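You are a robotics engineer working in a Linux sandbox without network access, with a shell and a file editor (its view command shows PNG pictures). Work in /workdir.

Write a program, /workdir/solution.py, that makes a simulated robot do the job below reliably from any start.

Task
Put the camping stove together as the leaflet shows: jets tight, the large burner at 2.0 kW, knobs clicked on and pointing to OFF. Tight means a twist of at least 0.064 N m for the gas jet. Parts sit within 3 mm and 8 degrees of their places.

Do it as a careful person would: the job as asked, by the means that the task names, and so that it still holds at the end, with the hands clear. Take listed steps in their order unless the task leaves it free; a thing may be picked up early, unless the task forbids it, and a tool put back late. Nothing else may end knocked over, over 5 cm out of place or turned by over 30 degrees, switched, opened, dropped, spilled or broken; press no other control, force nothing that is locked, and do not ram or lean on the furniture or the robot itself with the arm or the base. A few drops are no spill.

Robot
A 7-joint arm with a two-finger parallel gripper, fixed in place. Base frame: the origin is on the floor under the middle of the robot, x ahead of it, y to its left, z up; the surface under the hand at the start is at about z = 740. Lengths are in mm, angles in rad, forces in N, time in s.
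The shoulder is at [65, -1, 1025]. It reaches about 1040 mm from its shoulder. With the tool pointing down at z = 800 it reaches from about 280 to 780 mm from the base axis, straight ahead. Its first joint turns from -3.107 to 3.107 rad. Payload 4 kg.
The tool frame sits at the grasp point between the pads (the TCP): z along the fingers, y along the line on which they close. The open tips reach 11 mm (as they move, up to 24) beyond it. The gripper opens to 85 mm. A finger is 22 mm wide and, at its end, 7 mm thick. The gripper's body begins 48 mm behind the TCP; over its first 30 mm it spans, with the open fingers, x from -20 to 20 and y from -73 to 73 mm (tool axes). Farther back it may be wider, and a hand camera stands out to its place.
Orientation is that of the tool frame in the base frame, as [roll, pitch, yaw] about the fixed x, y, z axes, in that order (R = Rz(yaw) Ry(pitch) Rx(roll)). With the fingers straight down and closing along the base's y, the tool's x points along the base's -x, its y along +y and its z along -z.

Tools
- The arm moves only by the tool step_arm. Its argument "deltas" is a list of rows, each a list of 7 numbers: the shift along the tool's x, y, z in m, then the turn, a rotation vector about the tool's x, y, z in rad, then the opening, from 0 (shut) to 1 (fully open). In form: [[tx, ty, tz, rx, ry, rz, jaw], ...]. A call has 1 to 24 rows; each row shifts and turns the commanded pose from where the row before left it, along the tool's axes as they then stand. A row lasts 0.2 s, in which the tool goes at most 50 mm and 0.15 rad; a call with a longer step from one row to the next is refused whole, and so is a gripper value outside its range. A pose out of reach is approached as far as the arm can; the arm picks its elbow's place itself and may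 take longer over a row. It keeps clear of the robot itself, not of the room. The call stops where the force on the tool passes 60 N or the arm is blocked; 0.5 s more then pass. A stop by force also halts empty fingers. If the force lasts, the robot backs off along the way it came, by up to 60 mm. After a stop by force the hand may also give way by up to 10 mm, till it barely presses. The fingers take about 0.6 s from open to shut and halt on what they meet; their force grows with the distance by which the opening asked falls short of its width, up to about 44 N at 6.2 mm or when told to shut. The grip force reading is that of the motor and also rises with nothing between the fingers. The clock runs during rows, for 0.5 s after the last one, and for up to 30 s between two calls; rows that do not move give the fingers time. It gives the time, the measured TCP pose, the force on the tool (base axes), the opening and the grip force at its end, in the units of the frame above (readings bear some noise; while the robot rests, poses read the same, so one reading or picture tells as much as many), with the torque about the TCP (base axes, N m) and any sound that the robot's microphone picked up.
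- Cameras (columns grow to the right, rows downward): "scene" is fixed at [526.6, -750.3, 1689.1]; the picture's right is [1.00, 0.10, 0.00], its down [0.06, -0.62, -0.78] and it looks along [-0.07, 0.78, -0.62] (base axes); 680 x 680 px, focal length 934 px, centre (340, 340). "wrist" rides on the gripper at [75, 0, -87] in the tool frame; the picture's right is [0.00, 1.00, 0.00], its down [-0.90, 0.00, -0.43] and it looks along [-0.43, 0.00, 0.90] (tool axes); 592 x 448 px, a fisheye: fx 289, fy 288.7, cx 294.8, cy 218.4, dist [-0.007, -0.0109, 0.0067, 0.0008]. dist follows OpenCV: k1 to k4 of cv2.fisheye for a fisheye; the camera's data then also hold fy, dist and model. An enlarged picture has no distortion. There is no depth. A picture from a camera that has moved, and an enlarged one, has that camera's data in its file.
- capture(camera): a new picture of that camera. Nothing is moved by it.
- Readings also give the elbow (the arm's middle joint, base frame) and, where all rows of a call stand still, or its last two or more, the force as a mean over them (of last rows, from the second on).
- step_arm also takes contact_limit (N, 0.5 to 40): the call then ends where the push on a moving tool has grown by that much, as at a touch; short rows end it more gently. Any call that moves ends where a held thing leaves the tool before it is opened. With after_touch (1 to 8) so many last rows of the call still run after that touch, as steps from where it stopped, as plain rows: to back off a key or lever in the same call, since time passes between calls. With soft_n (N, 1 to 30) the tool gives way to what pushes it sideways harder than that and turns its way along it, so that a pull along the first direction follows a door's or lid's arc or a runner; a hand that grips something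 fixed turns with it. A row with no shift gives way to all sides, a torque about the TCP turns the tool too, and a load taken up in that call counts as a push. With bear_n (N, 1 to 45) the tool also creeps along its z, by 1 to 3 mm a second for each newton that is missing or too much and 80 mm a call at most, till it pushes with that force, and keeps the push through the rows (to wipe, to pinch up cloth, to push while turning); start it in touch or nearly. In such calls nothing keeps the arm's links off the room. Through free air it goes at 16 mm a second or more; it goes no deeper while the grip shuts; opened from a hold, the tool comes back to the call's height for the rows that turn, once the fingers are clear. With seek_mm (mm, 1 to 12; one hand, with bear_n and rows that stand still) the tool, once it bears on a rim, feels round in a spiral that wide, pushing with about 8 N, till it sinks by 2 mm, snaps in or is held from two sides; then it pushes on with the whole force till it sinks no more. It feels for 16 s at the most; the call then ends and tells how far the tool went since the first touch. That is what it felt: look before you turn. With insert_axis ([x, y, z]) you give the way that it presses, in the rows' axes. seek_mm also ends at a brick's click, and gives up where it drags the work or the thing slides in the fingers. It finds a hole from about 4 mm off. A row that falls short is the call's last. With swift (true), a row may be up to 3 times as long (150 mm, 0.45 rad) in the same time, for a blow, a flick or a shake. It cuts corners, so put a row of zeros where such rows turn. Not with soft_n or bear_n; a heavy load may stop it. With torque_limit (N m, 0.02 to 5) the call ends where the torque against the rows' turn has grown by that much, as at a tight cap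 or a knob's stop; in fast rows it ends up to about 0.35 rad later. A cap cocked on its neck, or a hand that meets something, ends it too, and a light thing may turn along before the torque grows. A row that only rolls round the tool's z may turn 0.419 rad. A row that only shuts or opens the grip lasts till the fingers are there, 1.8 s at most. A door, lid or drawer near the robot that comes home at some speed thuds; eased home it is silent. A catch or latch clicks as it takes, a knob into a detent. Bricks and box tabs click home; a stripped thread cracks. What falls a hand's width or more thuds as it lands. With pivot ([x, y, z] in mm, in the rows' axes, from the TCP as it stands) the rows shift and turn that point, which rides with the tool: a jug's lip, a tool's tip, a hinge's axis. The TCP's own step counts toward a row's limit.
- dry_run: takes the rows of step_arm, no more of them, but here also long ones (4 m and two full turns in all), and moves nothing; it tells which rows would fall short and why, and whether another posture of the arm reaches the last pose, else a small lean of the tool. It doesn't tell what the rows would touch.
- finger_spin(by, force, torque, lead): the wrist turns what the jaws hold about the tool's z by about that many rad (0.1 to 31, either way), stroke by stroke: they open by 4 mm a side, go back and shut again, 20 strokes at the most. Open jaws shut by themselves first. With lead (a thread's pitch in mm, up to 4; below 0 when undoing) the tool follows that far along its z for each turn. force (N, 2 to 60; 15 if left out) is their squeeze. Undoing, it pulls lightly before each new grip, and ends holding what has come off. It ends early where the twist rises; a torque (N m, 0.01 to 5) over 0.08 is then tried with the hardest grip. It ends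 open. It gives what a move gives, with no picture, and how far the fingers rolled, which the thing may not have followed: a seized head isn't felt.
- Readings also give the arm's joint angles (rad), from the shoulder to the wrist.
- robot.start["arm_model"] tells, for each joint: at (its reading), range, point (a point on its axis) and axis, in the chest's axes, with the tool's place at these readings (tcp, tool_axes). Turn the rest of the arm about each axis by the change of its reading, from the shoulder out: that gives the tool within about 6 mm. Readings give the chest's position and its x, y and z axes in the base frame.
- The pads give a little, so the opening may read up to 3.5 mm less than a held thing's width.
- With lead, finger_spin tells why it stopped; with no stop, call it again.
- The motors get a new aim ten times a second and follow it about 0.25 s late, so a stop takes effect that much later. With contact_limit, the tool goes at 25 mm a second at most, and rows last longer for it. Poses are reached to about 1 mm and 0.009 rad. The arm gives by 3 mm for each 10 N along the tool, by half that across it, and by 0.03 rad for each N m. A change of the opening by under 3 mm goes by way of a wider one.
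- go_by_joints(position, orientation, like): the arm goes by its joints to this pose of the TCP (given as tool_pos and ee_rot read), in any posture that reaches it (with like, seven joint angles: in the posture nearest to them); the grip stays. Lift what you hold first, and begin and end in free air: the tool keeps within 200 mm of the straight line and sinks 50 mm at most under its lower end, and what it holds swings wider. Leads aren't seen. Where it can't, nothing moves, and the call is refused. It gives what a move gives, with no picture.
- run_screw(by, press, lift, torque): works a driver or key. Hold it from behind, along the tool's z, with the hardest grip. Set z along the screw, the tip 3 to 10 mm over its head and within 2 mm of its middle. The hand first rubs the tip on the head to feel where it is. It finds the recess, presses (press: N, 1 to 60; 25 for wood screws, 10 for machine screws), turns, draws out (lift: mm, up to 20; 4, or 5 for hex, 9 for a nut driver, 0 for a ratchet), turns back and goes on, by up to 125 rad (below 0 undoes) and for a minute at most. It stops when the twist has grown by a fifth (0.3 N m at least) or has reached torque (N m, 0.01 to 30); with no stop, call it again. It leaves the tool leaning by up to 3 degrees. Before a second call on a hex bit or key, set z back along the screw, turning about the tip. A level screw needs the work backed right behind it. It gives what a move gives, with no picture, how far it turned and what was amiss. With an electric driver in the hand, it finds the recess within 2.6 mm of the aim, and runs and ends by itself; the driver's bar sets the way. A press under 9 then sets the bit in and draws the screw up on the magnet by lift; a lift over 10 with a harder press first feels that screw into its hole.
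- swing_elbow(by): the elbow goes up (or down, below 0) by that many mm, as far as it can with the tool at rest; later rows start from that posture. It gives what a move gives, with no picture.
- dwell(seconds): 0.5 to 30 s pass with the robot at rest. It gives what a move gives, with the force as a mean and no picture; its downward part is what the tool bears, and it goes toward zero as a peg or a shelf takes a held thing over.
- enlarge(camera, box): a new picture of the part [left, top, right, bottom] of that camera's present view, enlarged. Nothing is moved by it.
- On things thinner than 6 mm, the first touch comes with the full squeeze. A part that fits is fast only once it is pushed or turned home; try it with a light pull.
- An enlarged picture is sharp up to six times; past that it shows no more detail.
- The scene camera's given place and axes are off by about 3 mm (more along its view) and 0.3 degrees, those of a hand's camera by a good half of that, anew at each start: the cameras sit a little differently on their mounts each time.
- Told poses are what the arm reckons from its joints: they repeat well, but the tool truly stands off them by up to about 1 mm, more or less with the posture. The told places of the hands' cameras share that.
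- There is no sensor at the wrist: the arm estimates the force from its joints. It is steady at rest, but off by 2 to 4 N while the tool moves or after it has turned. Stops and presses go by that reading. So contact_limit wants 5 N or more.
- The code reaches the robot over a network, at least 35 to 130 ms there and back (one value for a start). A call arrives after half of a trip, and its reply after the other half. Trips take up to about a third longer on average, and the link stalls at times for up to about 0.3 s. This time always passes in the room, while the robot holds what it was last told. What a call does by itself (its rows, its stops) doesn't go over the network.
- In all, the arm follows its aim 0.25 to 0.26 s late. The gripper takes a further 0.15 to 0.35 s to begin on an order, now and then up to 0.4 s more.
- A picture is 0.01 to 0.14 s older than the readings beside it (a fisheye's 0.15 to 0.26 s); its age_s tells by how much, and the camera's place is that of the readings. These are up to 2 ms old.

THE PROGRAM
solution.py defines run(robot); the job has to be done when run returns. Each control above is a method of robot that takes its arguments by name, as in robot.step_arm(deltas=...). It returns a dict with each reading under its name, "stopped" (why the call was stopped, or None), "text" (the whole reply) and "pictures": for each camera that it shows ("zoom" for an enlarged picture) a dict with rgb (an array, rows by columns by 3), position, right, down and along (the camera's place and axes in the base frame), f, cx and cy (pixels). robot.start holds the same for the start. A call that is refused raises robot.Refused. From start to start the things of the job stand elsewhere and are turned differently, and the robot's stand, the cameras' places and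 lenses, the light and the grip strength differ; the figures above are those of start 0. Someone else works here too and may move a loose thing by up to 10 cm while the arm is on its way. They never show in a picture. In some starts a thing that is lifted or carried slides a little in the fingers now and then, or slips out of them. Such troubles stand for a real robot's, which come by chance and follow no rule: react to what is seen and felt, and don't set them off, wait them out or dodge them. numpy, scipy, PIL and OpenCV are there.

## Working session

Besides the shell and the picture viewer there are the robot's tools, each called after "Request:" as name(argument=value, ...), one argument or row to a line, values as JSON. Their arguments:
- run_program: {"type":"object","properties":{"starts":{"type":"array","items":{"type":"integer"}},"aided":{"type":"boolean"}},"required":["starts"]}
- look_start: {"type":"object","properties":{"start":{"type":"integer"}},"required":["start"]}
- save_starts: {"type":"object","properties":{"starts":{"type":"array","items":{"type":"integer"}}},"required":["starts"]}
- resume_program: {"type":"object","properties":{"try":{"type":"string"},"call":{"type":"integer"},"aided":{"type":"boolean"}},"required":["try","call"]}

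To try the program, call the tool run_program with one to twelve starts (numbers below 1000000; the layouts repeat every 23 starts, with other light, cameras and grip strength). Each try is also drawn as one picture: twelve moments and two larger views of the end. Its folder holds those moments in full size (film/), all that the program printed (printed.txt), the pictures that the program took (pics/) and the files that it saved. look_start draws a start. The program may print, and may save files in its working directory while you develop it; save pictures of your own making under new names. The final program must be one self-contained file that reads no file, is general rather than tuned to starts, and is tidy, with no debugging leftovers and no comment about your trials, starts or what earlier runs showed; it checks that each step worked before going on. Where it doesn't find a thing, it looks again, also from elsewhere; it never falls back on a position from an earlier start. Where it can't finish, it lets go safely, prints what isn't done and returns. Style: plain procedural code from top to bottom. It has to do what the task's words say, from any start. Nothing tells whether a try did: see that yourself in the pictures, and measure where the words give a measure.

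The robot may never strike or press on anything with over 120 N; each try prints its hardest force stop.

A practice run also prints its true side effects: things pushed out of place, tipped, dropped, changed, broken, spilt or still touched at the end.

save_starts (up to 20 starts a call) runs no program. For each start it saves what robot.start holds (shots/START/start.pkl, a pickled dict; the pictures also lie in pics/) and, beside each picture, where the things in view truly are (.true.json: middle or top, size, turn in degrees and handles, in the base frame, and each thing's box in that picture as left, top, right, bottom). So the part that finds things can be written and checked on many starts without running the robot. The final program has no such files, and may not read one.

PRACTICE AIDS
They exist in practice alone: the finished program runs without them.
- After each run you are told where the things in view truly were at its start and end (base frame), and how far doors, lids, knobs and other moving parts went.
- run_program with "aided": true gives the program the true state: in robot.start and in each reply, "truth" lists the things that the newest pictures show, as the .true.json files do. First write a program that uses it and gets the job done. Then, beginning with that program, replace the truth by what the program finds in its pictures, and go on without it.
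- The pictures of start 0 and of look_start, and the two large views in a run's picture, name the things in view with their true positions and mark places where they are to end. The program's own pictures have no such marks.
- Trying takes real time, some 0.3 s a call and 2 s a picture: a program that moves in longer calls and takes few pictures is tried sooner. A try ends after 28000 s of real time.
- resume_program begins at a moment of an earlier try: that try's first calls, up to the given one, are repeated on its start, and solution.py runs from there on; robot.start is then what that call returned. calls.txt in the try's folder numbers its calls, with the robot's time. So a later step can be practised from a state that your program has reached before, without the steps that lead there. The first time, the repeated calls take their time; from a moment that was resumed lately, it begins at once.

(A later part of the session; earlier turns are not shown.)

View /workdir/tmp/a.png

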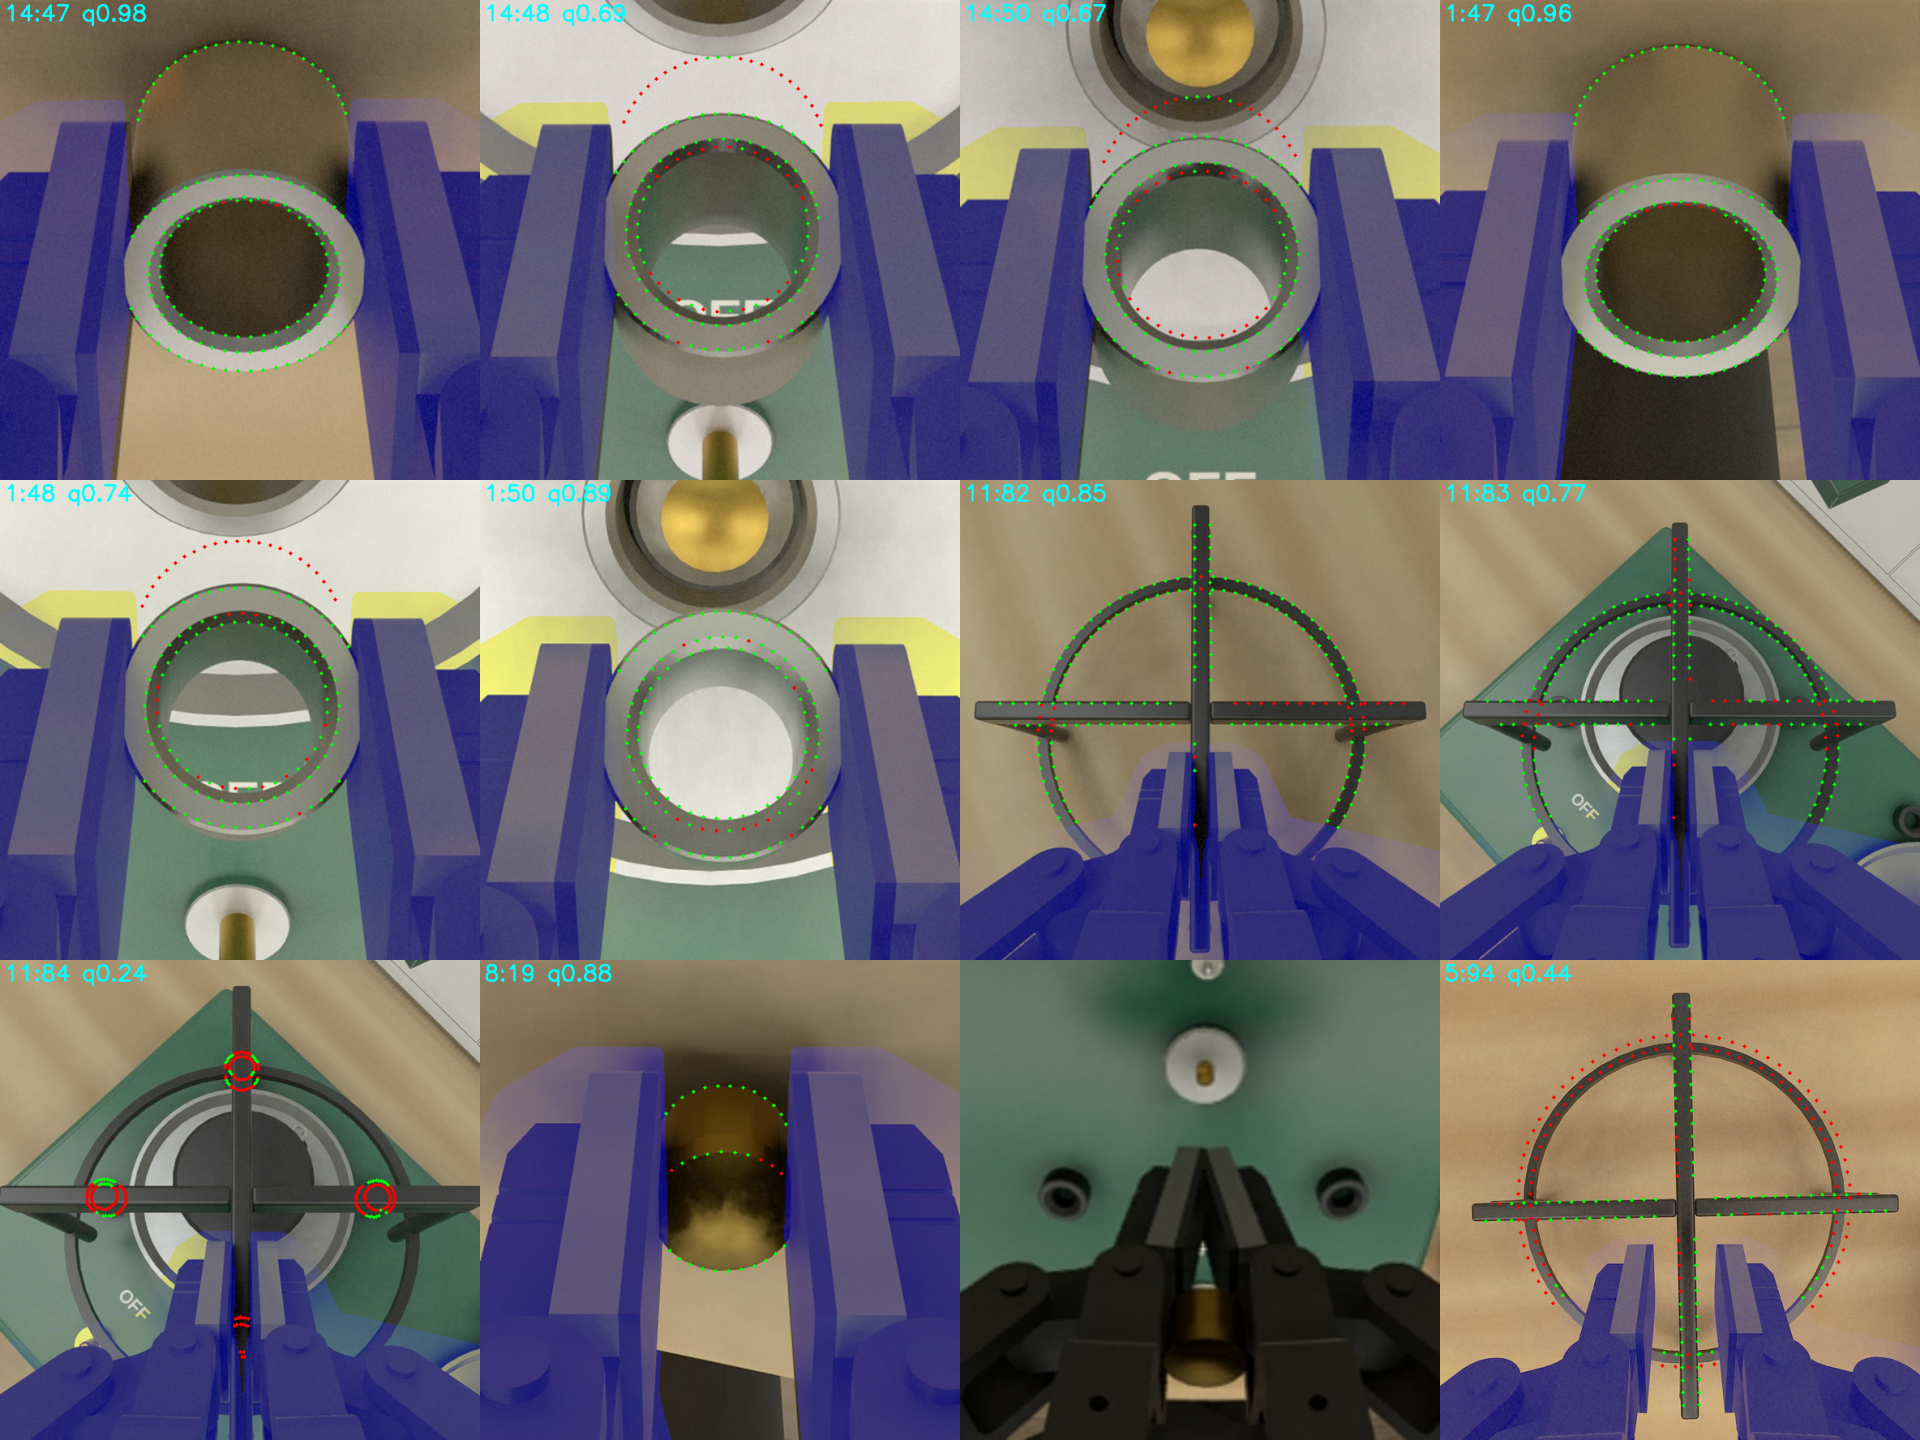

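```bash
cd /workdir && wc dev/*.py && cat dev/p1_model.py
```

```text
   53   123  2633 dev/base0.py
   72   206  4197 dev/base1.py
   30   100  2091 dev/dbg.py
   33    78  2040 dev/geo.py
   33   123  1778 dev/logwrap.py
   12    38   651 dev/mont.py
  177   989  7052 dev/p1_model.py
  187  1135  9146 dev/p2_vision.py
  191   888  7900 dev/p3_motion.py
  147   988  7933 dev/p4_spot.py
  142   974  7138 dev/p5_plan.py
  121   726  5963 dev/p6_measure.py
  186   862  7982 dev/p7_job.py
   27   151  1659 dev/sum.py
 1411  7381 68163 total
"""Assemble the camping stove in the leaflet's order.

Every part is measured by fitting its edges to pictures of the hand camera: on the
table, in the fingers and on the stove. Lengths are in mm, angles in rad. A pose is a
4 x 4 matrix. A part's frame lies in the middle of its underside, with x toward the
tray's hole, the knob's mark or a bar of the pan support. The stove's frame lies on
its deck between the burners, with x to the right and y to the back.
"""
import cv2
import numpy as np
from scipy.optimize import least_squares
from scipy.spatial import cKDTree
from scipy.spatial.transform import Rotation

# ------------------------------------------------------------------ the things

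TABLE = 740.0
DECK = 54.0  # height of the stove's deck over the table
BODY = (-180.0, -131.0, 180.0, 81.0)  # outline of the stove
BURNER_X = 88.0
SPINDLE_Y = -99.0
IGNITER_Y, IGNITER_TOP = 36.0, 38.0
FOOT = 46.67  # the grommets stand this far from a burner, in x and in y
PITCH = 0.8  # of a jet's thread
CELL = 1.5  # of the plan views in which parts are spotted
TAKE_GAP, LEAVE_GAP = 12.0, 7.0  # the fingers open this much wider than a part

# An edge shows all round, only on the side toward the camera, or only away from it.
ALL, NEAR, FAR = 0, 1, -1

# width: where it is gripped. hold: height of the finger tips on it. seat: height of
# its underside over the deck. entry: how far it slides on. rims: (radius, z, side).
PARTS = {
    'jet': dict(radius=7, height=14, width=13.8, hold=3.5, seat=6, entry=9,
                rims=[(6.9, 14, ALL), (6.76, 2.1, NEAR)]),
    'tray': dict(radius=55, height=18, width=33, hold=5, seat=0, entry=38,
                 rims=[(55.5, 7, ALL), (53.3, 7, ALL), (49.4, 1.8, ALL),
                       (17.35, 18, ALL), (13.9, 18, ALL), (12.8, 16.5, ALL)]),
    'tube': dict(radius=12, height=26, width=23.7, hold=14.5, seat=6, entry=14,
                 rims=[(11.63, 26, ALL), (9.18, 26, ALL), (8.15, 25, ALL), (12, 0.2, NEAR)]),
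    'large crown': dict(radius=27, height=16, width=53.6, hold=3, seat=26, entry=12,
                        rims=[(27, 16, ALL), (15.73, 16, ALL), (14.55, 14.75, ALL), (8.2, 9.9, ALL), (26.95, 6.2, NEAR)]),
    'small crown': dict(radius=20, height=16, width=39.7, hold=3, seat=26, entry=12,
                        rims=[(20, 16, ALL), (15.73, 16, ALL), (14.55, 14.75, ALL), (8.2, 9.9, ALL), (19.9, 6.2, NEAR)]),
    'large cap': dict(radius=28, height=16, width=55.4, hold=5, seat=36, entry=6,
                      rims=[(26, 16, ALL), (27.95, 14, ALL), (27.95, 6, NEAR)]),
    'small cap': dict(radius=21, height=16, width=41.5, hold=5, seat=36, entry=6,
                      rims=[(18.96, 16, ALL), (20.95, 14, ALL), (20.95, 6, NEAR)]),
    'support': dict(radius=69, height=70, width=5, hold=56, seat=0, entry=8,
                    rims=[(68, 24, FAR), (68, 20, NEAR), (64.1, 23, NEAR), (64.1, 20, FAR)]),
    'knob': dict(radius=17, height=20, width=33.5, hold=3.5, seat=2, entry=13.5,
                 rims=[(15, 20, ALL), (17, 17.9, ALL), (17.05, 0.1, NEAR)]),
}
BAR = (68.5, 2.55, 58.2)  # a support's bar: half length, half width, height of its underside
HOLE = (36.2, 7.5, 1.5)  # the tray's hole for the igniter: x, radius, height
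MARK = (1.5, 14.0, 1.4)  # the knob's mark: from x, to x, half width
GROMMET = [(8.45, 8.0, FAR), (6.2, 8.0, ALL), (8.55, 0.2, NEAR)]
BOSS = [(11.2, 6.0, ALL), (11.9, 4.8, ALL)]
SPINDLE = [(8.85, 1.5, ALL), (2.05, 14.0, ALL)]

state = {}


class Trouble(Exception):
    """A step did not work."""


# ------------------------------------------------------------------ geometry

def wrap(angle):
    return (angle + np.pi) % (2 * np.pi) - np.pi


def turned(rotvec):
    return Rotation.from_rotvec(rotvec).as_matrix()


def rotvec_of(rotation):
    return Rotation.from_matrix(rotation).as_rotvec()


def pose_of(position, rotation=np.eye(3)):
    pose = np.eye(4)
    pose[:3, :3], pose[:3, 3] = rotation, position
    return pose


def upright(x, y, z, yaw=0.0):
    c, s = np.cos(yaw), np.sin(yaw)
    return np.array([[c, -s, 0, x], [s, c, 0, y], [0, 0, 1, z], [0, 0, 0, 1.0]])


def raised(pose, height):
    return upright(0, 0, height) @ pose


def apply(pose, points):
    return np.asarray(points, float) @ pose[:3, :3].T + pose[:3, 3]


def between(frame, pose):
    """The pose as seen from the frame."""
    return np.linalg.solve(frame, pose)


def yaw_of(pose):
    """Heading of the x axis, whatever the lean about y."""
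    y = pose[:3, 1] * np.sign(pose[2, 2])
    return np.arctan2(-y[0], y[1])


def tilt_of(pose):
    return np.arccos(np.clip(pose[2, 2], -1, 1))


def grid(*axes):
    return np.stack(np.meshgrid(*axes, indexing='ij'), -1).reshape(-1, len(axes)).astype(float)


# ------------------------------------------------------------------ edge models
# One row for each sample of an edge: point, tangent, outward direction, side.

def ring(radius, z, side=ALL, x=0.0, y=0.0):
    angle = np.linspace(0, 2 * np.pi, int(np.clip(5 * radius, 24, 80)), endpoint=False)
    c, s, o = np.cos(angle), np.sin(angle), 0 * angle
    return np.stack([x + radius * c, y + radius * s, z + o, -s, c, o, c, s, o, side + o], 1)


def strip(start, end, half_width, z, side, count):
    """The two long edges of a strip along x."""
    return np.array([[x, sign * half_width, z, 1, 0, 0, 0, sign, 0, side]
                     for sign in (-1, 1) for x in np.linspace(start, end, count)])


def placed_edges(edges, pose):
    turn = pose[:3, :3].T
    return np.hstack([apply(pose, edges[:, :3]), edges[:, 3:6] @ turn, edges[:, 6:9] @ turn, edges[:, 9:]])


def round_edges(kind):
    return np.vstack([ring(*rim) for rim in PARTS[kind]['rims']])


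def key_edges(kind):
    """The edges that tell how a part is turned; None for a plain round part."""
    if kind == 'tray':
        return ring(HOLE[1], HOLE[2], x=HOLE[0])
    if kind == 'knob':
        return strip(*MARK, PARTS[kind]['height'], ALL, 14)
    if kind == 'support':
        arm = np.vstack([strip(10, BAR[0] - 6, BAR[1], z, side, 14)
                         for z, side in ((PARTS[kind]['height'], FAR), (BAR[2], NEAR))])
        return np.vstack([placed_edges(arm, upright(0, 0, 0, k * np.pi / 2)) for k in range(4)])
    return None


def part_edges(kind):
    keys = key_edges(kind)
    return round_edges(kind) if keys is None else np.vstack([round_edges(kind), keys])


def grommets():
    return [(side * BURNER_X + x, y) for side in (-1, 1) for x in (-FOOT, FOOT) for y in (-FOOT, FOOT)]


def stove_edges():
    """The stove's grommets, and those bosses and spindles that are still bare."""
    covered = {(kind, side) for kind, side, _ in state['fitted']}
    edges = [ring(radius, z, side, x, y) for x, y in grommets() for radius, z, side in GROMMET]
    for side in (-1, 1):
        if ('tray', side) not in covered:
            edges += [ring(*rim, x=side * BURNER_X) for rim in BOSS]
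        if ('knob', side) not in covered:
            edges += [ring(*rim, x=side * BURNER_X, y=SPINDLE_Y) for rim in SPINDLE]
    return np.vstack(edges)
```

```bash
cd /workdir && cat dev/p2_vision.py dev/p3_motion.py
```

```text
# ------------------------------------------------------------------ the hand's shape

def tip_reach(opening):
    """How far the finger tips stand beyond the TCP; they swing on 57 mm links."""
    return np.sqrt(57.15 ** 2 - (opening / 2 - 5.2) ** 2) - 32.65


def finger_sections(opening):
    """Cross sections of a finger from its tip back: half width, inner y, outer y, z."""
    y, z = opening / 2, tip_reach(opening)
    return np.array([(11, y, y + 8, z), (11, y, y + 14, z - 8), (12, y, y + 17, z - 36),
                     (17, y - 2, min(y + 42, 73), z - 52), (20, 0, 73, -50)])


def hand_hulls(opening):
    """Convex pieces, in the tool frame, that cover the gripper."""
    sections = finger_sections(opening)
    hulls = [grid((-22, 22), (-73, 73), (-70, -45))]
    for sign in (-1, 1):
        corners = [grid((-x, x), (sign * inner, sign * outer), [z]) for x, inner, outer, z in sections]
        hulls += [np.vstack(pair) for pair in zip(corners, corners[1:])]
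    return hulls


# ------------------------------------------------------------------ pictures

def project(picture, points):
    """Pixel coordinates of points of the base frame."""
    camera = picture['camera']
    x, y, z = np.moveaxis((points - camera[:3, 3]) @ camera[:3, :3], -1, 0)
    if picture.get('model') == 'fisheye':
        off_axis = np.hypot(x, y) + 1e-9
        angle = np.arctan2(off_axis, z)
        scale = angle * np.polyval([*picture['dist'][::-1], 1], angle ** 2) / off_axis
    else:
        scale = 1 / np.maximum(z, 1.0)
    return np.stack([picture['cx'] - 0.5 + picture['f'] * x * scale,
                     picture['cy'] - 0.5 + picture.get('fy', picture['f']) * y * scale], -1)


def sample(image, pixels):
    """The image's values at these pixels, zero outside it."""
    height, width = image.shape[:2]
    u, v = np.moveaxis(np.rint(pixels).astype(int), -1, 0)
    values = image[np.clip(v, 0, height - 1), np.clip(u, 0, width - 1)]
    values[(u < 0) | (v < 0) | (u >= width) | (v >= height)] = 0
    return values


def with_camera(picture):
    axes = np.stack([picture['right'], picture['down'], picture['along']], 1)
    return dict(picture, camera=pose_of(picture['position'], axes), free=np.ones(picture['rgb'].shape[:2], np.uint8))


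def blank_out(picture, points):
    """Leave out of use whatever lies behind the convex body with these corners."""
    hull = cv2.convexHull(np.clip(project(picture, points), -2e4, 2e4).astype(np.int32))
    cv2.fillConvexPoly(picture['free'], hull, 0)
    cv2.polylines(picture['free'], [hull], True, 0, max(3, int(picture['f'] / 100)))


def hand_picture(raw, tool, opening):
    picture = dict(with_camera(raw), tool=tool, camera=tool @ state['mount'])
    for hull in hand_hulls(opening):
        blank_out(picture, apply(tool, hull))
    return picture


def find_edges(picture):
    """Add the picture's edges to it: as a field of directions and as sub-pixel points."""
    if 'field' in picture:
        return
    soft = cv2.GaussianBlur(np.sqrt(picture['rgb'].astype(np.float32) + 10), (0, 0), 1.4)
    gy, gx = np.gradient(soft, axis=(0, 1))
    c, s = (gx * gx - gy * gy).sum(2), 2 * (gx * gy).sum(2)
    strength, angle = np.sqrt(np.hypot(c, s)), np.arctan2(s, c) / 2
    normal = np.dstack([np.cos(angle), np.sin(angle)])
    pixels = np.dstack(np.indices(angle.shape, np.float32)[::-1])
    ahead, behind = (cv2.remap(strength, pixels + k * normal, None, cv2.INTER_LINEAR) for k in (1, -1))
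    free = picture['free'] > 0
    grain = max(np.percentile(strength, 35), 0.008)
    shading = np.sqrt(np.square(np.gradient(cv2.GaussianBlur(soft, (0, 0), 5), axis=(0, 1))).sum((0, 3)))
    weight = free * (strength >= ahead) * (strength > behind) * np.clip((strength - shading) / grain / 3 - 0.6, 0, 1)
    direction = np.dstack([np.cos(2 * angle), np.sin(2 * angle)])
    on = weight > 0.15
    shift = 0.5 * (behind - ahead)[on] / (behind + ahead - 2 * strength)[on]
    picture['field'] = (direction * weight[..., None]).astype(np.float32)
    picture['points'] = pixels[on] + shift[:, None] * normal[on]
    picture['directions'] = direction[on]


def visible_edges(picture, edges, pose):
    """Which samples of the model show, with their pixels, normals and doubled directions."""
    world = placed_edges(edges, pose)
    pixels = project(picture, world[:, :3])
    facing = ((picture['camera'][:3, 3] - world[:, :3]) * world[:, 6:9]).sum(1)
    shown = np.flatnonzero((facing * world[:, 9] >= 0) & (sample(picture['free'], pixels) > 0))
    along = project(picture, world[shown, :3] + 0.1 * world[shown, 3:6]) - pixels[shown]
    angle = np.arctan2(along[:, 0], -along[:, 1])
    normals, directions = (np.stack([np.cos(k * angle), np.sin(k * angle)], 1) for k in (1, 2))
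    return shown, pixels[shown], normals, directions


def pixels_per_mm(picture, pose):
    return picture['f'] / np.linalg.norm(pose[:3, 3] - picture['camera'][:3, 3])


def match_edges(picture, edges, pose, within):
    """Pair model samples with picture edges up to `within` mm off. Also tells how many show."""
    shown, pixels, normals, directions = visible_edges(picture, edges, pose)
    limit = max(1.6, within * pixels_per_mm(picture, pose))
    tree = cKDTree(np.hstack([picture['points'], 1.2 * limit * picture['directions']]), balanced_tree=False)
    distance, nearest = tree.query(np.hstack([pixels, 1.2 * limit * directions]), distance_upper_bound=limit)
    hit = np.isfinite(distance)
    return (edges[shown[hit], :3], picture['points'][nearest[hit]], normals[hit]), len(shown)


def misfit(picture, pairs, pose):
    """Distances of paired edges, in units of their scatter."""
    points, found, normals = pairs
    scatter = np.hypot(0.6, 0.12 * pixels_per_mm(picture, pose))
    return ((project(picture, apply(pose, points)) - found) * normals).sum(1) / scatter


def varied(pose, frame, changes):
    """The pose after each of these shifts and turns, which are given in the frame."""
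    moves = np.tile(np.eye(4), (len(changes), 1, 1))
    moves[:, :3, :3], moves[:, :3, 3] = turned(changes[:, 3:]), changes[:, :3]
    return frame @ moves @ between(frame, pose)


def search(pictures, edges, guess, frame, spread):
    """Coarse to fine random search for the change of pose that lays the model on edges."""
    random = np.random.default_rng(0)
    changes = random.normal(size=(1500, 6)) * spread
    blur, best = max(0.3, 0.22 * max(spread[:3])), np.zeros(6)
    for level in range(7):
        poses = varied(guess, frame, changes)
        score = -0.004 * ((changes / np.maximum(spread, 1e-9)) ** 2).sum(1)
        for picture in pictures:
            shown, _, _, directions = visible_edges(picture, edges, varied(guess, frame, best[None])[0])
            sigma = max(1.2, blur * pixels_per_mm(picture, guess))
            field = cv2.GaussianBlur(picture['field'], (0, 0), sigma) * 2.5 * sigma
            points = edges[shown, :3] @ poses[:, :3, :3].transpose(0, 2, 1) + poses[:, None, :3, 3]
            agreement = (sample(field, project(picture, points)) * directions).sum(2)
            score += np.clip(agreement, -0.2, 1).sum(1) / max(len(shown), 30) / len(pictures)
        elite = changes[np.argsort(-score)[:30]]
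        best, blur = elite[0], max(0.15, 0.62 * blur)
        jitter = random.normal(size=(600, 6)) * spread * 0.3 * 0.66 ** level
        changes = np.vstack([elite, np.repeat(elite, 20, 0) + jitter])
    return best


def fit(pictures, edges, guess, spread, frame=None):
    """Fit an edge model near a guess, which may be off by about `spread` (three shifts and
    three turns, in the frame). Gives the pose and the share of its edges that were found."""
    frame = guess if frame is None else frame
    spread = np.array(spread, float)
    for picture in pictures:
        find_edges(picture)
    values = search(pictures, edges, guess, frame, spread) / np.maximum(spread, 1e-9)

    def pose_at(values):
        return varied(guess, frame, (values * spread)[None])[0]

    def residuals(values, pairs):
        pose = pose_at(values)
        return np.concatenate([misfit(*each, pose) for each in zip(pictures, pairs)] + [values / 2] * 16)

    for within in (0.6, 0.4, 0.3):
        pairs = [match_edges(picture, edges, pose_at(values), within)[0] for picture in pictures]
        values = least_squares(residuals, values, args=(pairs,), loss='soft_l1', max_nfev=15).x
    matches = [match_edges(picture, edges, pose_at(values), 0.3) for picture in pictures]
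    return pose_at(values), sum(len(pairs[0]) for pairs, _ in matches) / max(30, sum(n for _, n in matches))


def best_yaw(picture, kind, pose):
    """Turn a part about its axis till its key edges lie on edges of the picture."""
    field = cv2.GaussianBlur(picture['field'], (0, 0), max(1.5, 0.5 * pixels_per_mm(picture, pose)))
    keys, poses = key_edges(kind), [pose @ upright(0, 0, 0, yaw) for yaw in np.radians(np.arange(0, 360, 1.5))]
    scores = []
    for candidate in poses:
        _, pixels, _, directions = visible_edges(picture, keys, candidate)
        scores.append((sample(field, pixels) * directions).sum())
    return poses[int(np.argmax(scores))]


# ------------------------------------------------------------------ moving the arm

def read(reply):
    """Keep a reply's readings. The commanded pose stays within the arm's accuracy of them."""
    tool = pose_of(reply['tool_pos'], Rotation.from_euler('xyz', reply['ee_rot']).as_matrix())
    aim = state.get('aim', tool)
    shift = np.clip(aim[:3, 3] - tool[:3, 3], -0.7, 0.7)
    turn = np.clip(rotvec_of(aim[:3, :3] @ tool[:3, :3].T), -0.006, 0.006)
    state.update(tool=tool, aim=pose_of(tool[:3, 3] + shift, turned(turn) @ tool[:3, :3]),
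                 opening=reply['opening'], roll=reply['joint angles'][6])
    return reply


def begin(robot):
    start = robot.start
    read(start)
    joints = np.array(start['arm_model']['point'])
    state.update(robot=robot, jaw=85.0, fitted=[], loose=[], leaflet=[], held=None,
                 shoulder=start['chest position'] + np.array([*joints[0, :2], joints[1, 2]]),
                 arm=np.linalg.norm(joints[3] - joints[1]) + np.linalg.norm(joints[5] - joints[3]),
                 hand=np.linalg.norm(start['arm_model']['tcp'] - joints[5]))
    state['scene'] = with_camera(start['pictures']['scene'])
    state['lens'] = with_camera(start['pictures']['wrist'])
    state['mount'] = between(state['tool'], state['lens']['camera'])


def hand_pose(position, heading, lean=0.0):
    """Fingers down, the camera's side toward the heading, the tips swung that way by the lean."""
    return upright(*position, heading) @ np.diag([1.0, -1, -1, 1]) @ pose_of((0, 0, 0), turned([0, lean, 0]))


def bearing(position):
    return np.arctan2(position[1] - state['shoulder'][1], position[0] - state['shoulder'][0])


def outward(angle):
    return np.array([np.cos(angle), np.sin(angle), 0])


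def wrist_of(pose):
    return pose[:3, 3] - state['hand'] * pose[:3, 2]


def spare_reach(pose):
    return state['arm'] - np.linalg.norm(wrist_of(pose) - state['shoulder'])


def roll_of(pose):
    """About where the last joint stands in this pose."""
    return wrap(yaw_of(pose) - bearing(wrist_of(pose)))


def within_reach(pose, spare=2.0):
    """The pose, drawn toward the shoulder as far as the arm needs."""
    pose = pose.copy()
    for _ in range(12):
        pose[:3, 3] -= max(0.0, spare - spare_reach(pose)) * outward(bearing(wrist_of(pose)))
    return pose


def follow(poses, **options):
    """Go through these poses, one row each."""
    for first in range(0, len(poses), 24):
        rows = []
        for pose in poses[first:first + 24]:
            step = between(state['aim'], pose)
            rows.append([*(step[:3, 3] / 1000).tolist(), *rotvec_of(step[:3, :3]).tolist(), float(state['jaw'] / 85)])
            state['aim'] = pose
        reply = read(state['robot'].step_arm(deltas=rows, **options))
        if reply['stopped']:
            break
    return reply


def rest(rows=1, **options):
    return follow([state['aim']] * rows, **options)


def set_jaw(opening):
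    state['jaw'] = min(opening, 85.0)
    return rest()


def straight(start, goal, step):
    shift, turn = goal[:3, 3] - start[:3, 3], rotvec_of(goal[:3, :3] @ start[:3, :3].T)
    count = int(max(np.linalg.norm(shift) / step, np.linalg.norm(turn) / 0.1)) + 1
    return [pose_of(start[:3, 3] + share * shift, turned(share * turn) @ start[:3, :3])
            for share in np.arange(1, count + 1) / count]


def go(poses):
    """Follow a way through free air and come to rest at its end."""
    goal = poses[-1]
    for _ in range(3):
        reply = follow(poses + [goal])
        if reply['stopped']:
            raise Trouble('the arm was ' + reply['stopped'])
        error = between(goal, state['tool'])
        if np.linalg.norm(error[:3, 3]) < 1.3 and np.linalg.norm(rotvec_of(error[:3, :3])) < 0.012:
            return
        poses = straight(state['aim'], goal, 15)
    if np.linalg.norm(error[:3, 3]) > 4:
        raise Trouble('the arm fell short of its aim')


def go_straight(goal, step=20):
    go(straight(state['aim'], goal, step))


def feel_to(goal, limit=8.0, step=2.5):
    """Go straight and slowly; tells whether a touch ended the move."""
    return bool(follow(straight(state['aim'], goal, step), contact_limit=limit)['stopped'])


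def polar(pose, roll=0.0):
    """A tool pose as radius and bearing from the shoulder, height, roll (near the given one) and lean."""
    position, heading = pose[:3, 3], yaw_of(pose)
    return np.array([np.linalg.norm((position - state['shoulder'])[:2]), bearing(position), position[2],
                     roll + wrap(heading - bearing(position) - roll), np.arcsin(pose[:3, 2] @ outward(heading))])


def from_polar(stop):
    radius, angle, z, roll, lean = stop
    x, y, _ = state['shoulder'] + radius * outward(angle)
    return within_reach(hand_pose((x, y, z), angle + roll, lean))


def divided(start, end, step, turn):
    """Polar stops after the start up to the end, no farther apart than the step and the turn."""
    radius, angle, z, roll, lean = end - start
    length = np.linalg.norm([radius, angle * max(start[0], end[0]), z])
    return np.linspace(start, end, 2 + int(max(length / step, np.hypot(angle + roll, lean) / turn)))[1:]


def sweep(stops, goal, step):
    """Swing round the shoulder through these polar stops, the last of which stands for the goal."""
    poses = [from_polar(stop) for a, b in zip(stops, stops[1:]) for stop in divided(a, b, step, 0.12)]
    way = [state['aim']]
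    for pose in poses[:-1] + [goal]:
        change = between(way[-1], pose)
        is_long = np.linalg.norm(change[:3, 3]) > 45 or np.linalg.norm(rotvec_of(change[:3, :3])) > 0.135
        way += straight(way[-1], pose, step) if is_long else [pose]
    go(way[1:])


def travel(goal):
    """With an empty hand: rise over all things, swing round on the inner one of both radii, and sink."""
    start, end = polar(state['aim'], state['roll']), polar(goal)
    tops = [IGNITER_TOP] + [pose[2, 3] + PARTS[kind]['height'] for kind, _, pose in state['fitted']]
    up, over = start.copy(), end.copy()
    up[2], over[2] = np.maximum([start[2], end[2]], TABLE + DECK + max(tops) + 40)
    inner, outer = (up, over) if up[0] < over[0] else (over, up)
    sweep([start, up, inner + (outer - inner) * [0.1, 0.8, 0.5, 0.7, 0.3], over, end], goal, 38)


# ------------------------------------------------------------------ looking with the hand

def look(point, radius):
    """An enlarged hand picture of the ball of this radius round the point."""
    lens = dict(state['lens'], camera=state['tool'] @ state['mount'])
    half = np.clip(lens['f'] * np.arctan(radius / np.linalg.norm(point - lens['camera'][:3, 3])), 50, 190)
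    height, width = lens['rgb'].shape[:2]
    u, v = np.clip(project(lens, point), half, [width - half, height - half])
    reply = state['robot'].enlarge(camera='wrist', box=[float(k) for k in (u - half, v - half, u + half, v + half)])
    return hand_picture(reply['pictures']['zoom'], state['tool'], state['opening'])


def look_at_part(kind, pose, margin=10):
    return look(apply(pose, (0, 0, PARTS[kind]['height'] * 0.7)), PARTS[kind]['radius'] + margin)


def look_around():
    return hand_picture(state['robot'].capture(camera='wrist')['pictures']['wrist'], state['tool'], state['opening'])


def look_at_scene():
    return with_camera(state['robot'].capture(camera='scene')['pictures']['scene'])


def viewpoint(point, distance, roll=0.0):
    """A pose whose camera is this far over the point, or as nearly over it as the arm reaches."""
    for lean in np.arange(0, 1.0, 0.05):
        pose = hand_pose((0, 0, 0), bearing(point) + roll, lean)
        slant = max(0.0, lean - 0.55)
        eye = point + distance * (np.array([0, 0, np.cos(slant)]) - np.sin(slant) * outward(bearing(point) + roll))
        pose[:3, 3] = eye - apply(pose, state['mount'][:3, 3])
        if spare_reach(pose) > 15:
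            break
    return within_reach(pose)
```

```bash
cd /workdir && cat dev/p4_spot.py dev/p5_plan.py
```

```text
# ------------------------------------------------------------------ spotting things by colour

def ramp(values, none, full):
    return np.clip((values - none) / (full - none), 0, 1).astype(np.float32)


def colours(picture):
    """Lightness, blue over red and green over red, as logarithms."""
    logs = np.log(cv2.GaussianBlur(picture['rgb'].astype(np.float32), (0, 0), 0.8) + 4)
    return np.dstack([logs.mean(2), logs[..., 2] - logs[..., 0], logs[..., 1] - logs[..., 0]])


def floor_plan(frame, half_x, half_y, cell):
    """A level grid of points round the frame's origin, at the table's height."""
    xs, ys = np.arange(-half_x, half_x, cell), np.arange(-half_y, half_y, cell)
    return apply(upright(*frame[:2, 3], TABLE, yaw_of(frame)), grid(xs, ys, [0])).reshape(len(xs), len(ys), 3)


def plan_pixels(picture, plan, height):
    return np.clip(project(picture, plan + [0, 0, height]), -9, 9999).astype(np.float32)


def plan_view(picture, image, plan, height):
    """What the image shows at this height over each point of the plan."""
    return cv2.remap(image, plan_pixels(picture, plan, height), None, cv2.INTER_LINEAR)


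def ring_mean(image, inner, outer):
    """The mean over a ring round each cell of a plan view."""
    steps = np.arange(-int(outer / CELL) - 1, int(outer / CELL) + 2) * CELL
    radius = np.hypot(*np.meshgrid(steps, steps))
    kernel = ramp(np.minimum(radius - inner, outer - radius), -CELL / 2, CELL / 2)
    return cv2.filter2D(image, -1, kernel / kernel.sum())


def spot_stove(picture):
    """The rough pose of a green patch of the stove's size, or None."""
    left, front, right, back = BODY
    plan = floor_plan(np.eye(4), 1100, 1100, 3.0)
    green = ramp(colours(picture)[..., 2], 0.15, 0.35) * picture['free']
    deck = plan_view(picture, green, plan, DECK)
    whole = cv2.morphologyEx(deck, cv2.MORPH_CLOSE, np.ones((3, 3)))
    footprint = np.minimum(whole, plan_view(picture, green, plan, 14)) > 0.5
    footprint = cv2.morphologyEx(footprint.astype(np.uint8), cv2.MORPH_OPEN, np.ones((3, 3)))
    for outline in cv2.findContours(footprint, cv2.RETR_EXTERNAL, cv2.CHAIN_APPROX_NONE)[0]:
        middle, sides, angle = cv2.minAreaRect(plan[outline[:, 0, 1], outline[:, 0, 0], :2].astype(np.float32))
        if abs(max(sides) - (right - left)) < 30 and abs(min(sides) - (back - front)) < 30:
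            yaw = np.radians(angle) + (np.pi / 2 if sides[0] < sides[1] else 0)
            holes = cv2.GaussianBlur(1 - green, (0, 0), 2)
            poses = [upright(*middle, TABLE + DECK, yaw + turn) @ upright(x, y - (front + back) / 2, 0)
                     for turn, x, y in grid((0, np.pi), np.arange(-12, 13, 2), np.arange(-12, 13, 2))]
            marks = [(x, y, 4) for x, y in grommets()]
            return max(poses, key=lambda pose: sample(holes, project(picture, apply(pose, marks))).sum())
    return None


def tints(picture, plan):
    """The picture's colours, less those of the bare table."""
    colour = colours(picture)
    table = plan_view(picture, colour, plan, 0)[plan_view(picture, picture['free'], plan, 0) > 0]
    table = table[(table[:, 1] < -0.3) & (table[:, 2] < 0)]
    if not len(table):
        raise Trouble('the table is not in view')
    return np.moveaxis(colour - np.median(table[table[:, 0] >= np.median(table[:, 0])], 0), -1, 0)


def likeness(picture, plan):
    """For each kind of part, how much each point of the plan looks as if one stood there."""
    light, blue, green = tints(picture, plan)
    free = (picture['free'] * (light > -2.4)).astype(np.float32)
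    seen = plan_view(picture, free, plan, 8)
    grey = ramp(blue, 0.14, 0.32) * ramp(green, 0.45, 0.3)
    brass = ramp(blue, -0.12, -0.32)
    dark = ramp(cv2.morphologyEx(light, cv2.MORPH_BLACKHAT, np.ones((25, 25))), 0.15, 0.6)
    black = cv2.dilate(grey, np.ones((5, 5))) * ramp(light, -0.35, -0.6)
    white = grey * ramp(cv2.morphologyEx(light, cv2.MORPH_TOPHAT, np.ones((11, 11))), 0.15, 0.4)
    foreign = np.max([brass, black, ramp(blue, 0.14, 0.32)], 0)
    pixels = {height: plan_pixels(picture, plan, height) for height in (1, 6, 14, 21, 26, 66)}

    def view(image, *heights):
        """Seen at two heights at once, an upright cylinder shrinks to its footprint."""
        return np.min([cv2.remap(image * free, pixels[height], None, cv2.INTER_LINEAR) for height in heights], 0)

    def crowded(low, high, radius):
        return ring_mean(np.maximum(view(foreign, low, high), 1 - seen), radius + 1.5, radius + 4.5)

    def disc(image, low, high, hole, radius):
        inside = view(image, low, high)
        filled = np.minimum(ring_mean(inside, hole, radius - 1.5), ring_mean(inside, radius - 4.5, radius - 1.5))
        return filled - crowded(low, high, radius)

    marked = 0.3 * ramp(ring_mean(view(white, 21), 0, 13), 0.01, 0.04)
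    mouth, hoop = view(dark, 26), view(dark, 21)
    tube = np.minimum(ring_mean(mouth, 0, 6) - ring_mean(mouth, 10, 12), 1.3 * ring_mean(view(grey, 26), 9, 12))
    support = ring_mean(hoop, 65, 67) - (ring_mean(hoop, 55, 59) + ring_mean(hoop, 73, 77)) / 2
    scores = {'jet': disc(brass, 1, 14, 0, 6.5), 'tray': disc(grey, 1, 6, 20, 55), 'tube': tube - crowded(1, 26, 14),
              'knob': disc(np.maximum(grey, black), 1, 21, 0, 17) + marked - 0.2,
              'support': np.minimum(support, ring_mean(view(dark, 66), 0, 4)) + 0.1}
    for size in ('large', 'small'):
        scores[size + ' crown'] = disc(brass, 6, 14, 10, PARTS[size + ' crown']['radius'])
        scores[size + ' cap'] = disc(black, 6, 14, 0, PARTS[size + ' cap']['radius']) - marked
    return scores


def note_parts(picture, plan):
    """Bring the list of loose parts, (score, kind, position), up to date from a picture."""
    def trust(position):
        offset = position - picture['camera'][:3, 3]
        return 1 - 0.4 * ramp(np.linalg.norm(offset[:2]) / -offset[2], 0.6, 1.3)

    def in_clear_view(kind, position):
        rim = ring(PARTS[kind]['radius'] + 6, position[2] + 10, ALL, *position[:2])[:, :3]
        on_plan = np.linalg.norm(plan[20:-20:4, 20:-20:4] - position, axis=2).min() < 4 * CELL
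        return on_plan and trust(position) > 0.9 and sample(picture['free'], project(picture, rim)).mean() > 0.95

    candidates = [entry for entry in state['loose'] if not in_clear_view(*entry[1:])]
    for kind, score in likeness(picture, plan).items():
        peaks = (score > 0.4) & (score >= cv2.dilate(score, np.ones((9, 9))))
        candidates += [(value * trust(position), kind, position) for value, position in zip(score[peaks], plan[peaks])
                       if not over_stove(position)]
    state['loose'] = []
    for score, kind, position in sorted(candidates, key=lambda candidate: -candidate[0]):
        gaps = [np.linalg.norm(position - there) - PARTS[other]['radius'] for _, other, there in state['loose']]
        if score > 0.4 and min(gaps, default=np.inf) > PARTS[kind]['radius'] - 4:
            state['loose'].append((score, kind, position))


def over_stove(position):
    x, y, _ = apply(np.linalg.inv(state['stove']), position)
    return BODY[0] < x < BODY[2] and BODY[1] < y < BODY[3]


def forget_part(position):
    state['loose'] = [entry for entry in state['loose'] if np.linalg.norm((entry[2] - position)[:2]) > 15]


def note_leaflet(pictures):
    """Whatever hides the table behind the stove in all pictures stands there, sloping back."""
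    cell = 16.0
    plan = floor_plan(state['stove'] @ upright(0, BODY[3] + 160, 0), 420, 130, cell)
    table = floor_plan(state['stove'], 600, 200, 8.0)
    bare = [plan_view(picture, (tints(picture, table)[1] < 0.16) * picture['free'], plan, 0) for picture in pictures]
    hidden = cv2.morphologyEx(1 - np.max(bare, 0), cv2.MORPH_OPEN, np.ones((9, 3)))
    tops = TABLE + np.minimum(270, 2.8 * cell * np.cumsum(hidden, 1))
    state['leaflet'] = [(x, y, cell, top) for (x, y, _), top in zip(plan[hidden > 0], tops[hidden > 0])]


# ------------------------------------------------------------------ choosing a grip
# Obstacles are upright posts: x, y, radius, top.

def table_top():
    return state['stove'][2, 3] - DECK


def posts(pose, points, radius):
    return [(x, y, radius, z) for x, y, z in apply(pose, points)]


def part_posts(kind, pose):
    if kind == 'tray':
        return posts(pose, ring(54.5, 7)[:, :3], 1.5) + posts(pose, [(0, 0, PARTS[kind]['height'])], 17.5)
    if kind == 'support':
        along, top = np.linspace(-66, 66, 27), [PARTS[kind]['height']]
        return posts(pose, np.vstack([ring(66, 24)[:, :3], grid(along, [0], top), grid([0], along, top)]), 3)
    return posts(pose, [(0, 0, PARTS[kind]['height'])], PARTS[kind]['radius'])


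def obstacles():
    stove = state['stove']
    deck = grid(np.linspace(BODY[0] + 12, BODY[2] - 12, 25), np.linspace(BODY[1] + 12, BODY[3] - 12, 14), [0])
    found = posts(stove, deck, 14) + posts(stove, [(x, y, 8) for x, y in grommets()], 8.5)
    found += posts(stove, grid((-BURNER_X, BURNER_X), [IGNITER_Y], [IGNITER_TOP]), 3.5) + state['leaflet']
    for kind, _, pose in state['fitted']:
        found += part_posts(kind, stove @ pose)
    for _, kind, position in state['loose']:
        found.append((*position[:2], PARTS[kind]['radius'] + 2, position[2] + PARTS[kind]['height']))
    return np.array(found)


def hand_points(opening):
    """Points, in the tool frame, on the fingers, the gripper's body and what is mounted on it."""
    sections = finger_sections(opening)
    sections = np.vstack([np.linspace(a, b, 4) for a, b in zip(sections, sections[1:])])
    fingers = [grid((-x, 0, x), (-outer, -inner, inner, outer), [z]) for x, inner, outer, z in sections]
    across = np.linspace(-1, 1, 7)
    return np.vstack(fingers + [grid((-20, 20), 60 * across, [-48]), grid((-62, -45, 62, 85), 22 * across, [-81]),
                                grid((-62, 103), 22 * across, (-105, -130)), grid((-48, 95), 45 * across, (-150, -180))])


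def gaps_to(points, around):
    """How far each point lies beside and over each of the posts near by."""
    low, high = points.min(0) - 12, points.max(0) + 12
    x, y, radius, _ = around.T
    near = (x + radius > low[0]) & (x - radius < high[0]) & (y + radius > low[1]) & (y - radius < high[1])
    x, y, radius, top = around[near].T
    return np.hypot(points[:, :1] - x, points[:, 1:2] - y) - radius, points[:, 2:] - top


def clearance(points, around):
    """The room between the points and the table and posts; below 0 inside them."""
    beside, over = gaps_to(points, around)
    return min(np.maximum(beside, 2.5 * over).min(initial=12), 4 * (points[:, 2].min() - table_top()))


def grip_pose(kind, heading, lean, aside=0.0):
    """The tool in the frame of the part that it holds, `aside` from the part's axis."""
    part, axes = PARTS[kind], hand_pose((0, 0, 0), heading, lean)
    edge = np.clip(14 * lean, -7, 7)  # leaning pads take the part near their lower corner
    tips = aside * outward(heading) + [0, 0, part['hold'] + (11 - abs(edge)) * abs(np.sin(lean))] + edge * axes[:3, 0]
    return pose_of(tips - tip_reach(part['width']) * axes[:3, 2], axes[:3, :3])


def ease(tool, points, around, rise):
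    """How well the hand gets down to this pose from `rise` over it; -inf if it cannot."""
    spare, roll = spare_reach(raised(tool, rise)), abs(roll_of(tool))
    if spare < 4 or roll > 2.65:
        return -np.inf
    room = clearance(apply(tool, points), around)
    return -np.inf if room < 0.8 else -12 / room - 0.06 * max(0, 20 - spare) - 0.12 * roll ** 2


def choose_grip(kind, pose, seat, most_lean):
    """A grip with room and reach at the part and at its seat: the tool's poses at both, or None."""
    part, around = PARTS[kind], obstacles()
    headings = np.radians(np.arange(0, 360, 90 if kind == 'support' else 10))
    keyed = kind in ('tray', 'knob')
    taking, leaving = hand_points(part['width'] + TAKE_GAP), hand_points(part['width'] + LEAVE_GAP)
    best, choice = -np.inf, None
    for lean in sorted(np.arange(-0.24, most_lean, 0.06), key=abs):
        for aside in (-21 - 8 * abs(lean), -38, -54) if kind == 'support' else (0,):
            cost = 5 * abs(lean) + 4 * max(0, -lean) - 0.06 * aside
            if -cost - 1 < best:
                continue
            grips = [grip_pose(kind, heading, lean, aside) for heading in headings]
            here = np.array([ease(pose @ grip, taking, around, 30) for grip in grips])
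            there = np.array([ease(seat @ grip, leaving, around, part['entry'] + 10) for grip in grips])
            i, j = [np.argmax(here + there)] * 2 if keyed else (np.argmax(here), np.argmax(there))
            if here[i] + there[j] - cost > best:
                best, choice = here[i] + there[j] - cost, (pose @ grips[i], seat @ grips[j])
    return choice


def low_way(goal):
    """A way for the held part to the goal that stays just over the table and what stands on it."""
    part, around = PARTS[state['held']], obstacles()
    underside = np.vstack([ring(share * part['radius'], 0)[::2, :3] for share in (0.4, 0.7, 1)])
    points = np.vstack([hand_points(part['width'])[::2], apply(state['grip'], underside)])
    start, end = polar(state['aim'], state['roll']), polar(goal)

    def lifted(pose):
        world = apply(pose, points)
        beside, over = gaps_to(world, around)
        return pose[2, 3] + 12 - over[beside < 8].min(initial=world[:, 2].min() - table_top())

    ways = []
    for pull in (0, 50, 100, 150):
        middle = (start + end) / 2
        middle[0] = max(middle[0] - pull, min(start[0], end[0]) - 60)
        stops = np.vstack([[start], *[divided(a, b, 14, 0.08) for a, b in ((start, middle), (middle, end))]])
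        needed = np.array([lifted(from_polar(stop)) for stop in stops])
        apart = np.abs(np.subtract.outer(*[np.arange(len(stops))] * 2))
        stops[:, 2] = (needed - 20 * np.maximum(apart - 1, 0)).max(1)
        ways.append((np.sum(stops[:, 2] - min(start[2], end[2]) + 30) + 2 * pull, stops))
    return [start, *min(ways, key=lambda way: way[0])[1], end]


def carry(goal):
    sweep(low_way(goal), goal, 18)


def free_place(kind):
    """A free place on the table beside the stove, turned to the arm as the part's seat is."""
    stove, (x, y, radius, _) = state['stove'], obstacles().T
    aside = np.arange(240, 460, 10)
    places = apply(stove, grid(np.r_[-aside, aside], np.arange(BODY[1], BODY[3] - 60, 10), [-DECK]))
    gaps = (np.hypot(places[:, :1] - x, places[:, 1:2] - y) - radius).min(1) - PARTS[kind]['radius']
    spare = np.array([spare_reach(hand_pose(place + (0, 0, 100), 0)) for place in places])
    best = np.argmax(np.minimum(gaps, 45) + 0.3 * np.minimum(spare, 30) - 1000 * (gaps < 10))
    if gaps[best] < 10:
        raise Trouble(f'there is no free place for the {kind}')
    return upright(*places[best], bearing(places[best]))


def seat_of(kind, side):
    """Where a part belongs, in the stove's frame."""
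    return upright(side * BURNER_X, SPINDLE_Y if kind == 'knob' else 0, PARTS[kind]['seat'],
                   np.pi / 4 if kind == 'support' else np.pi / 2)
```

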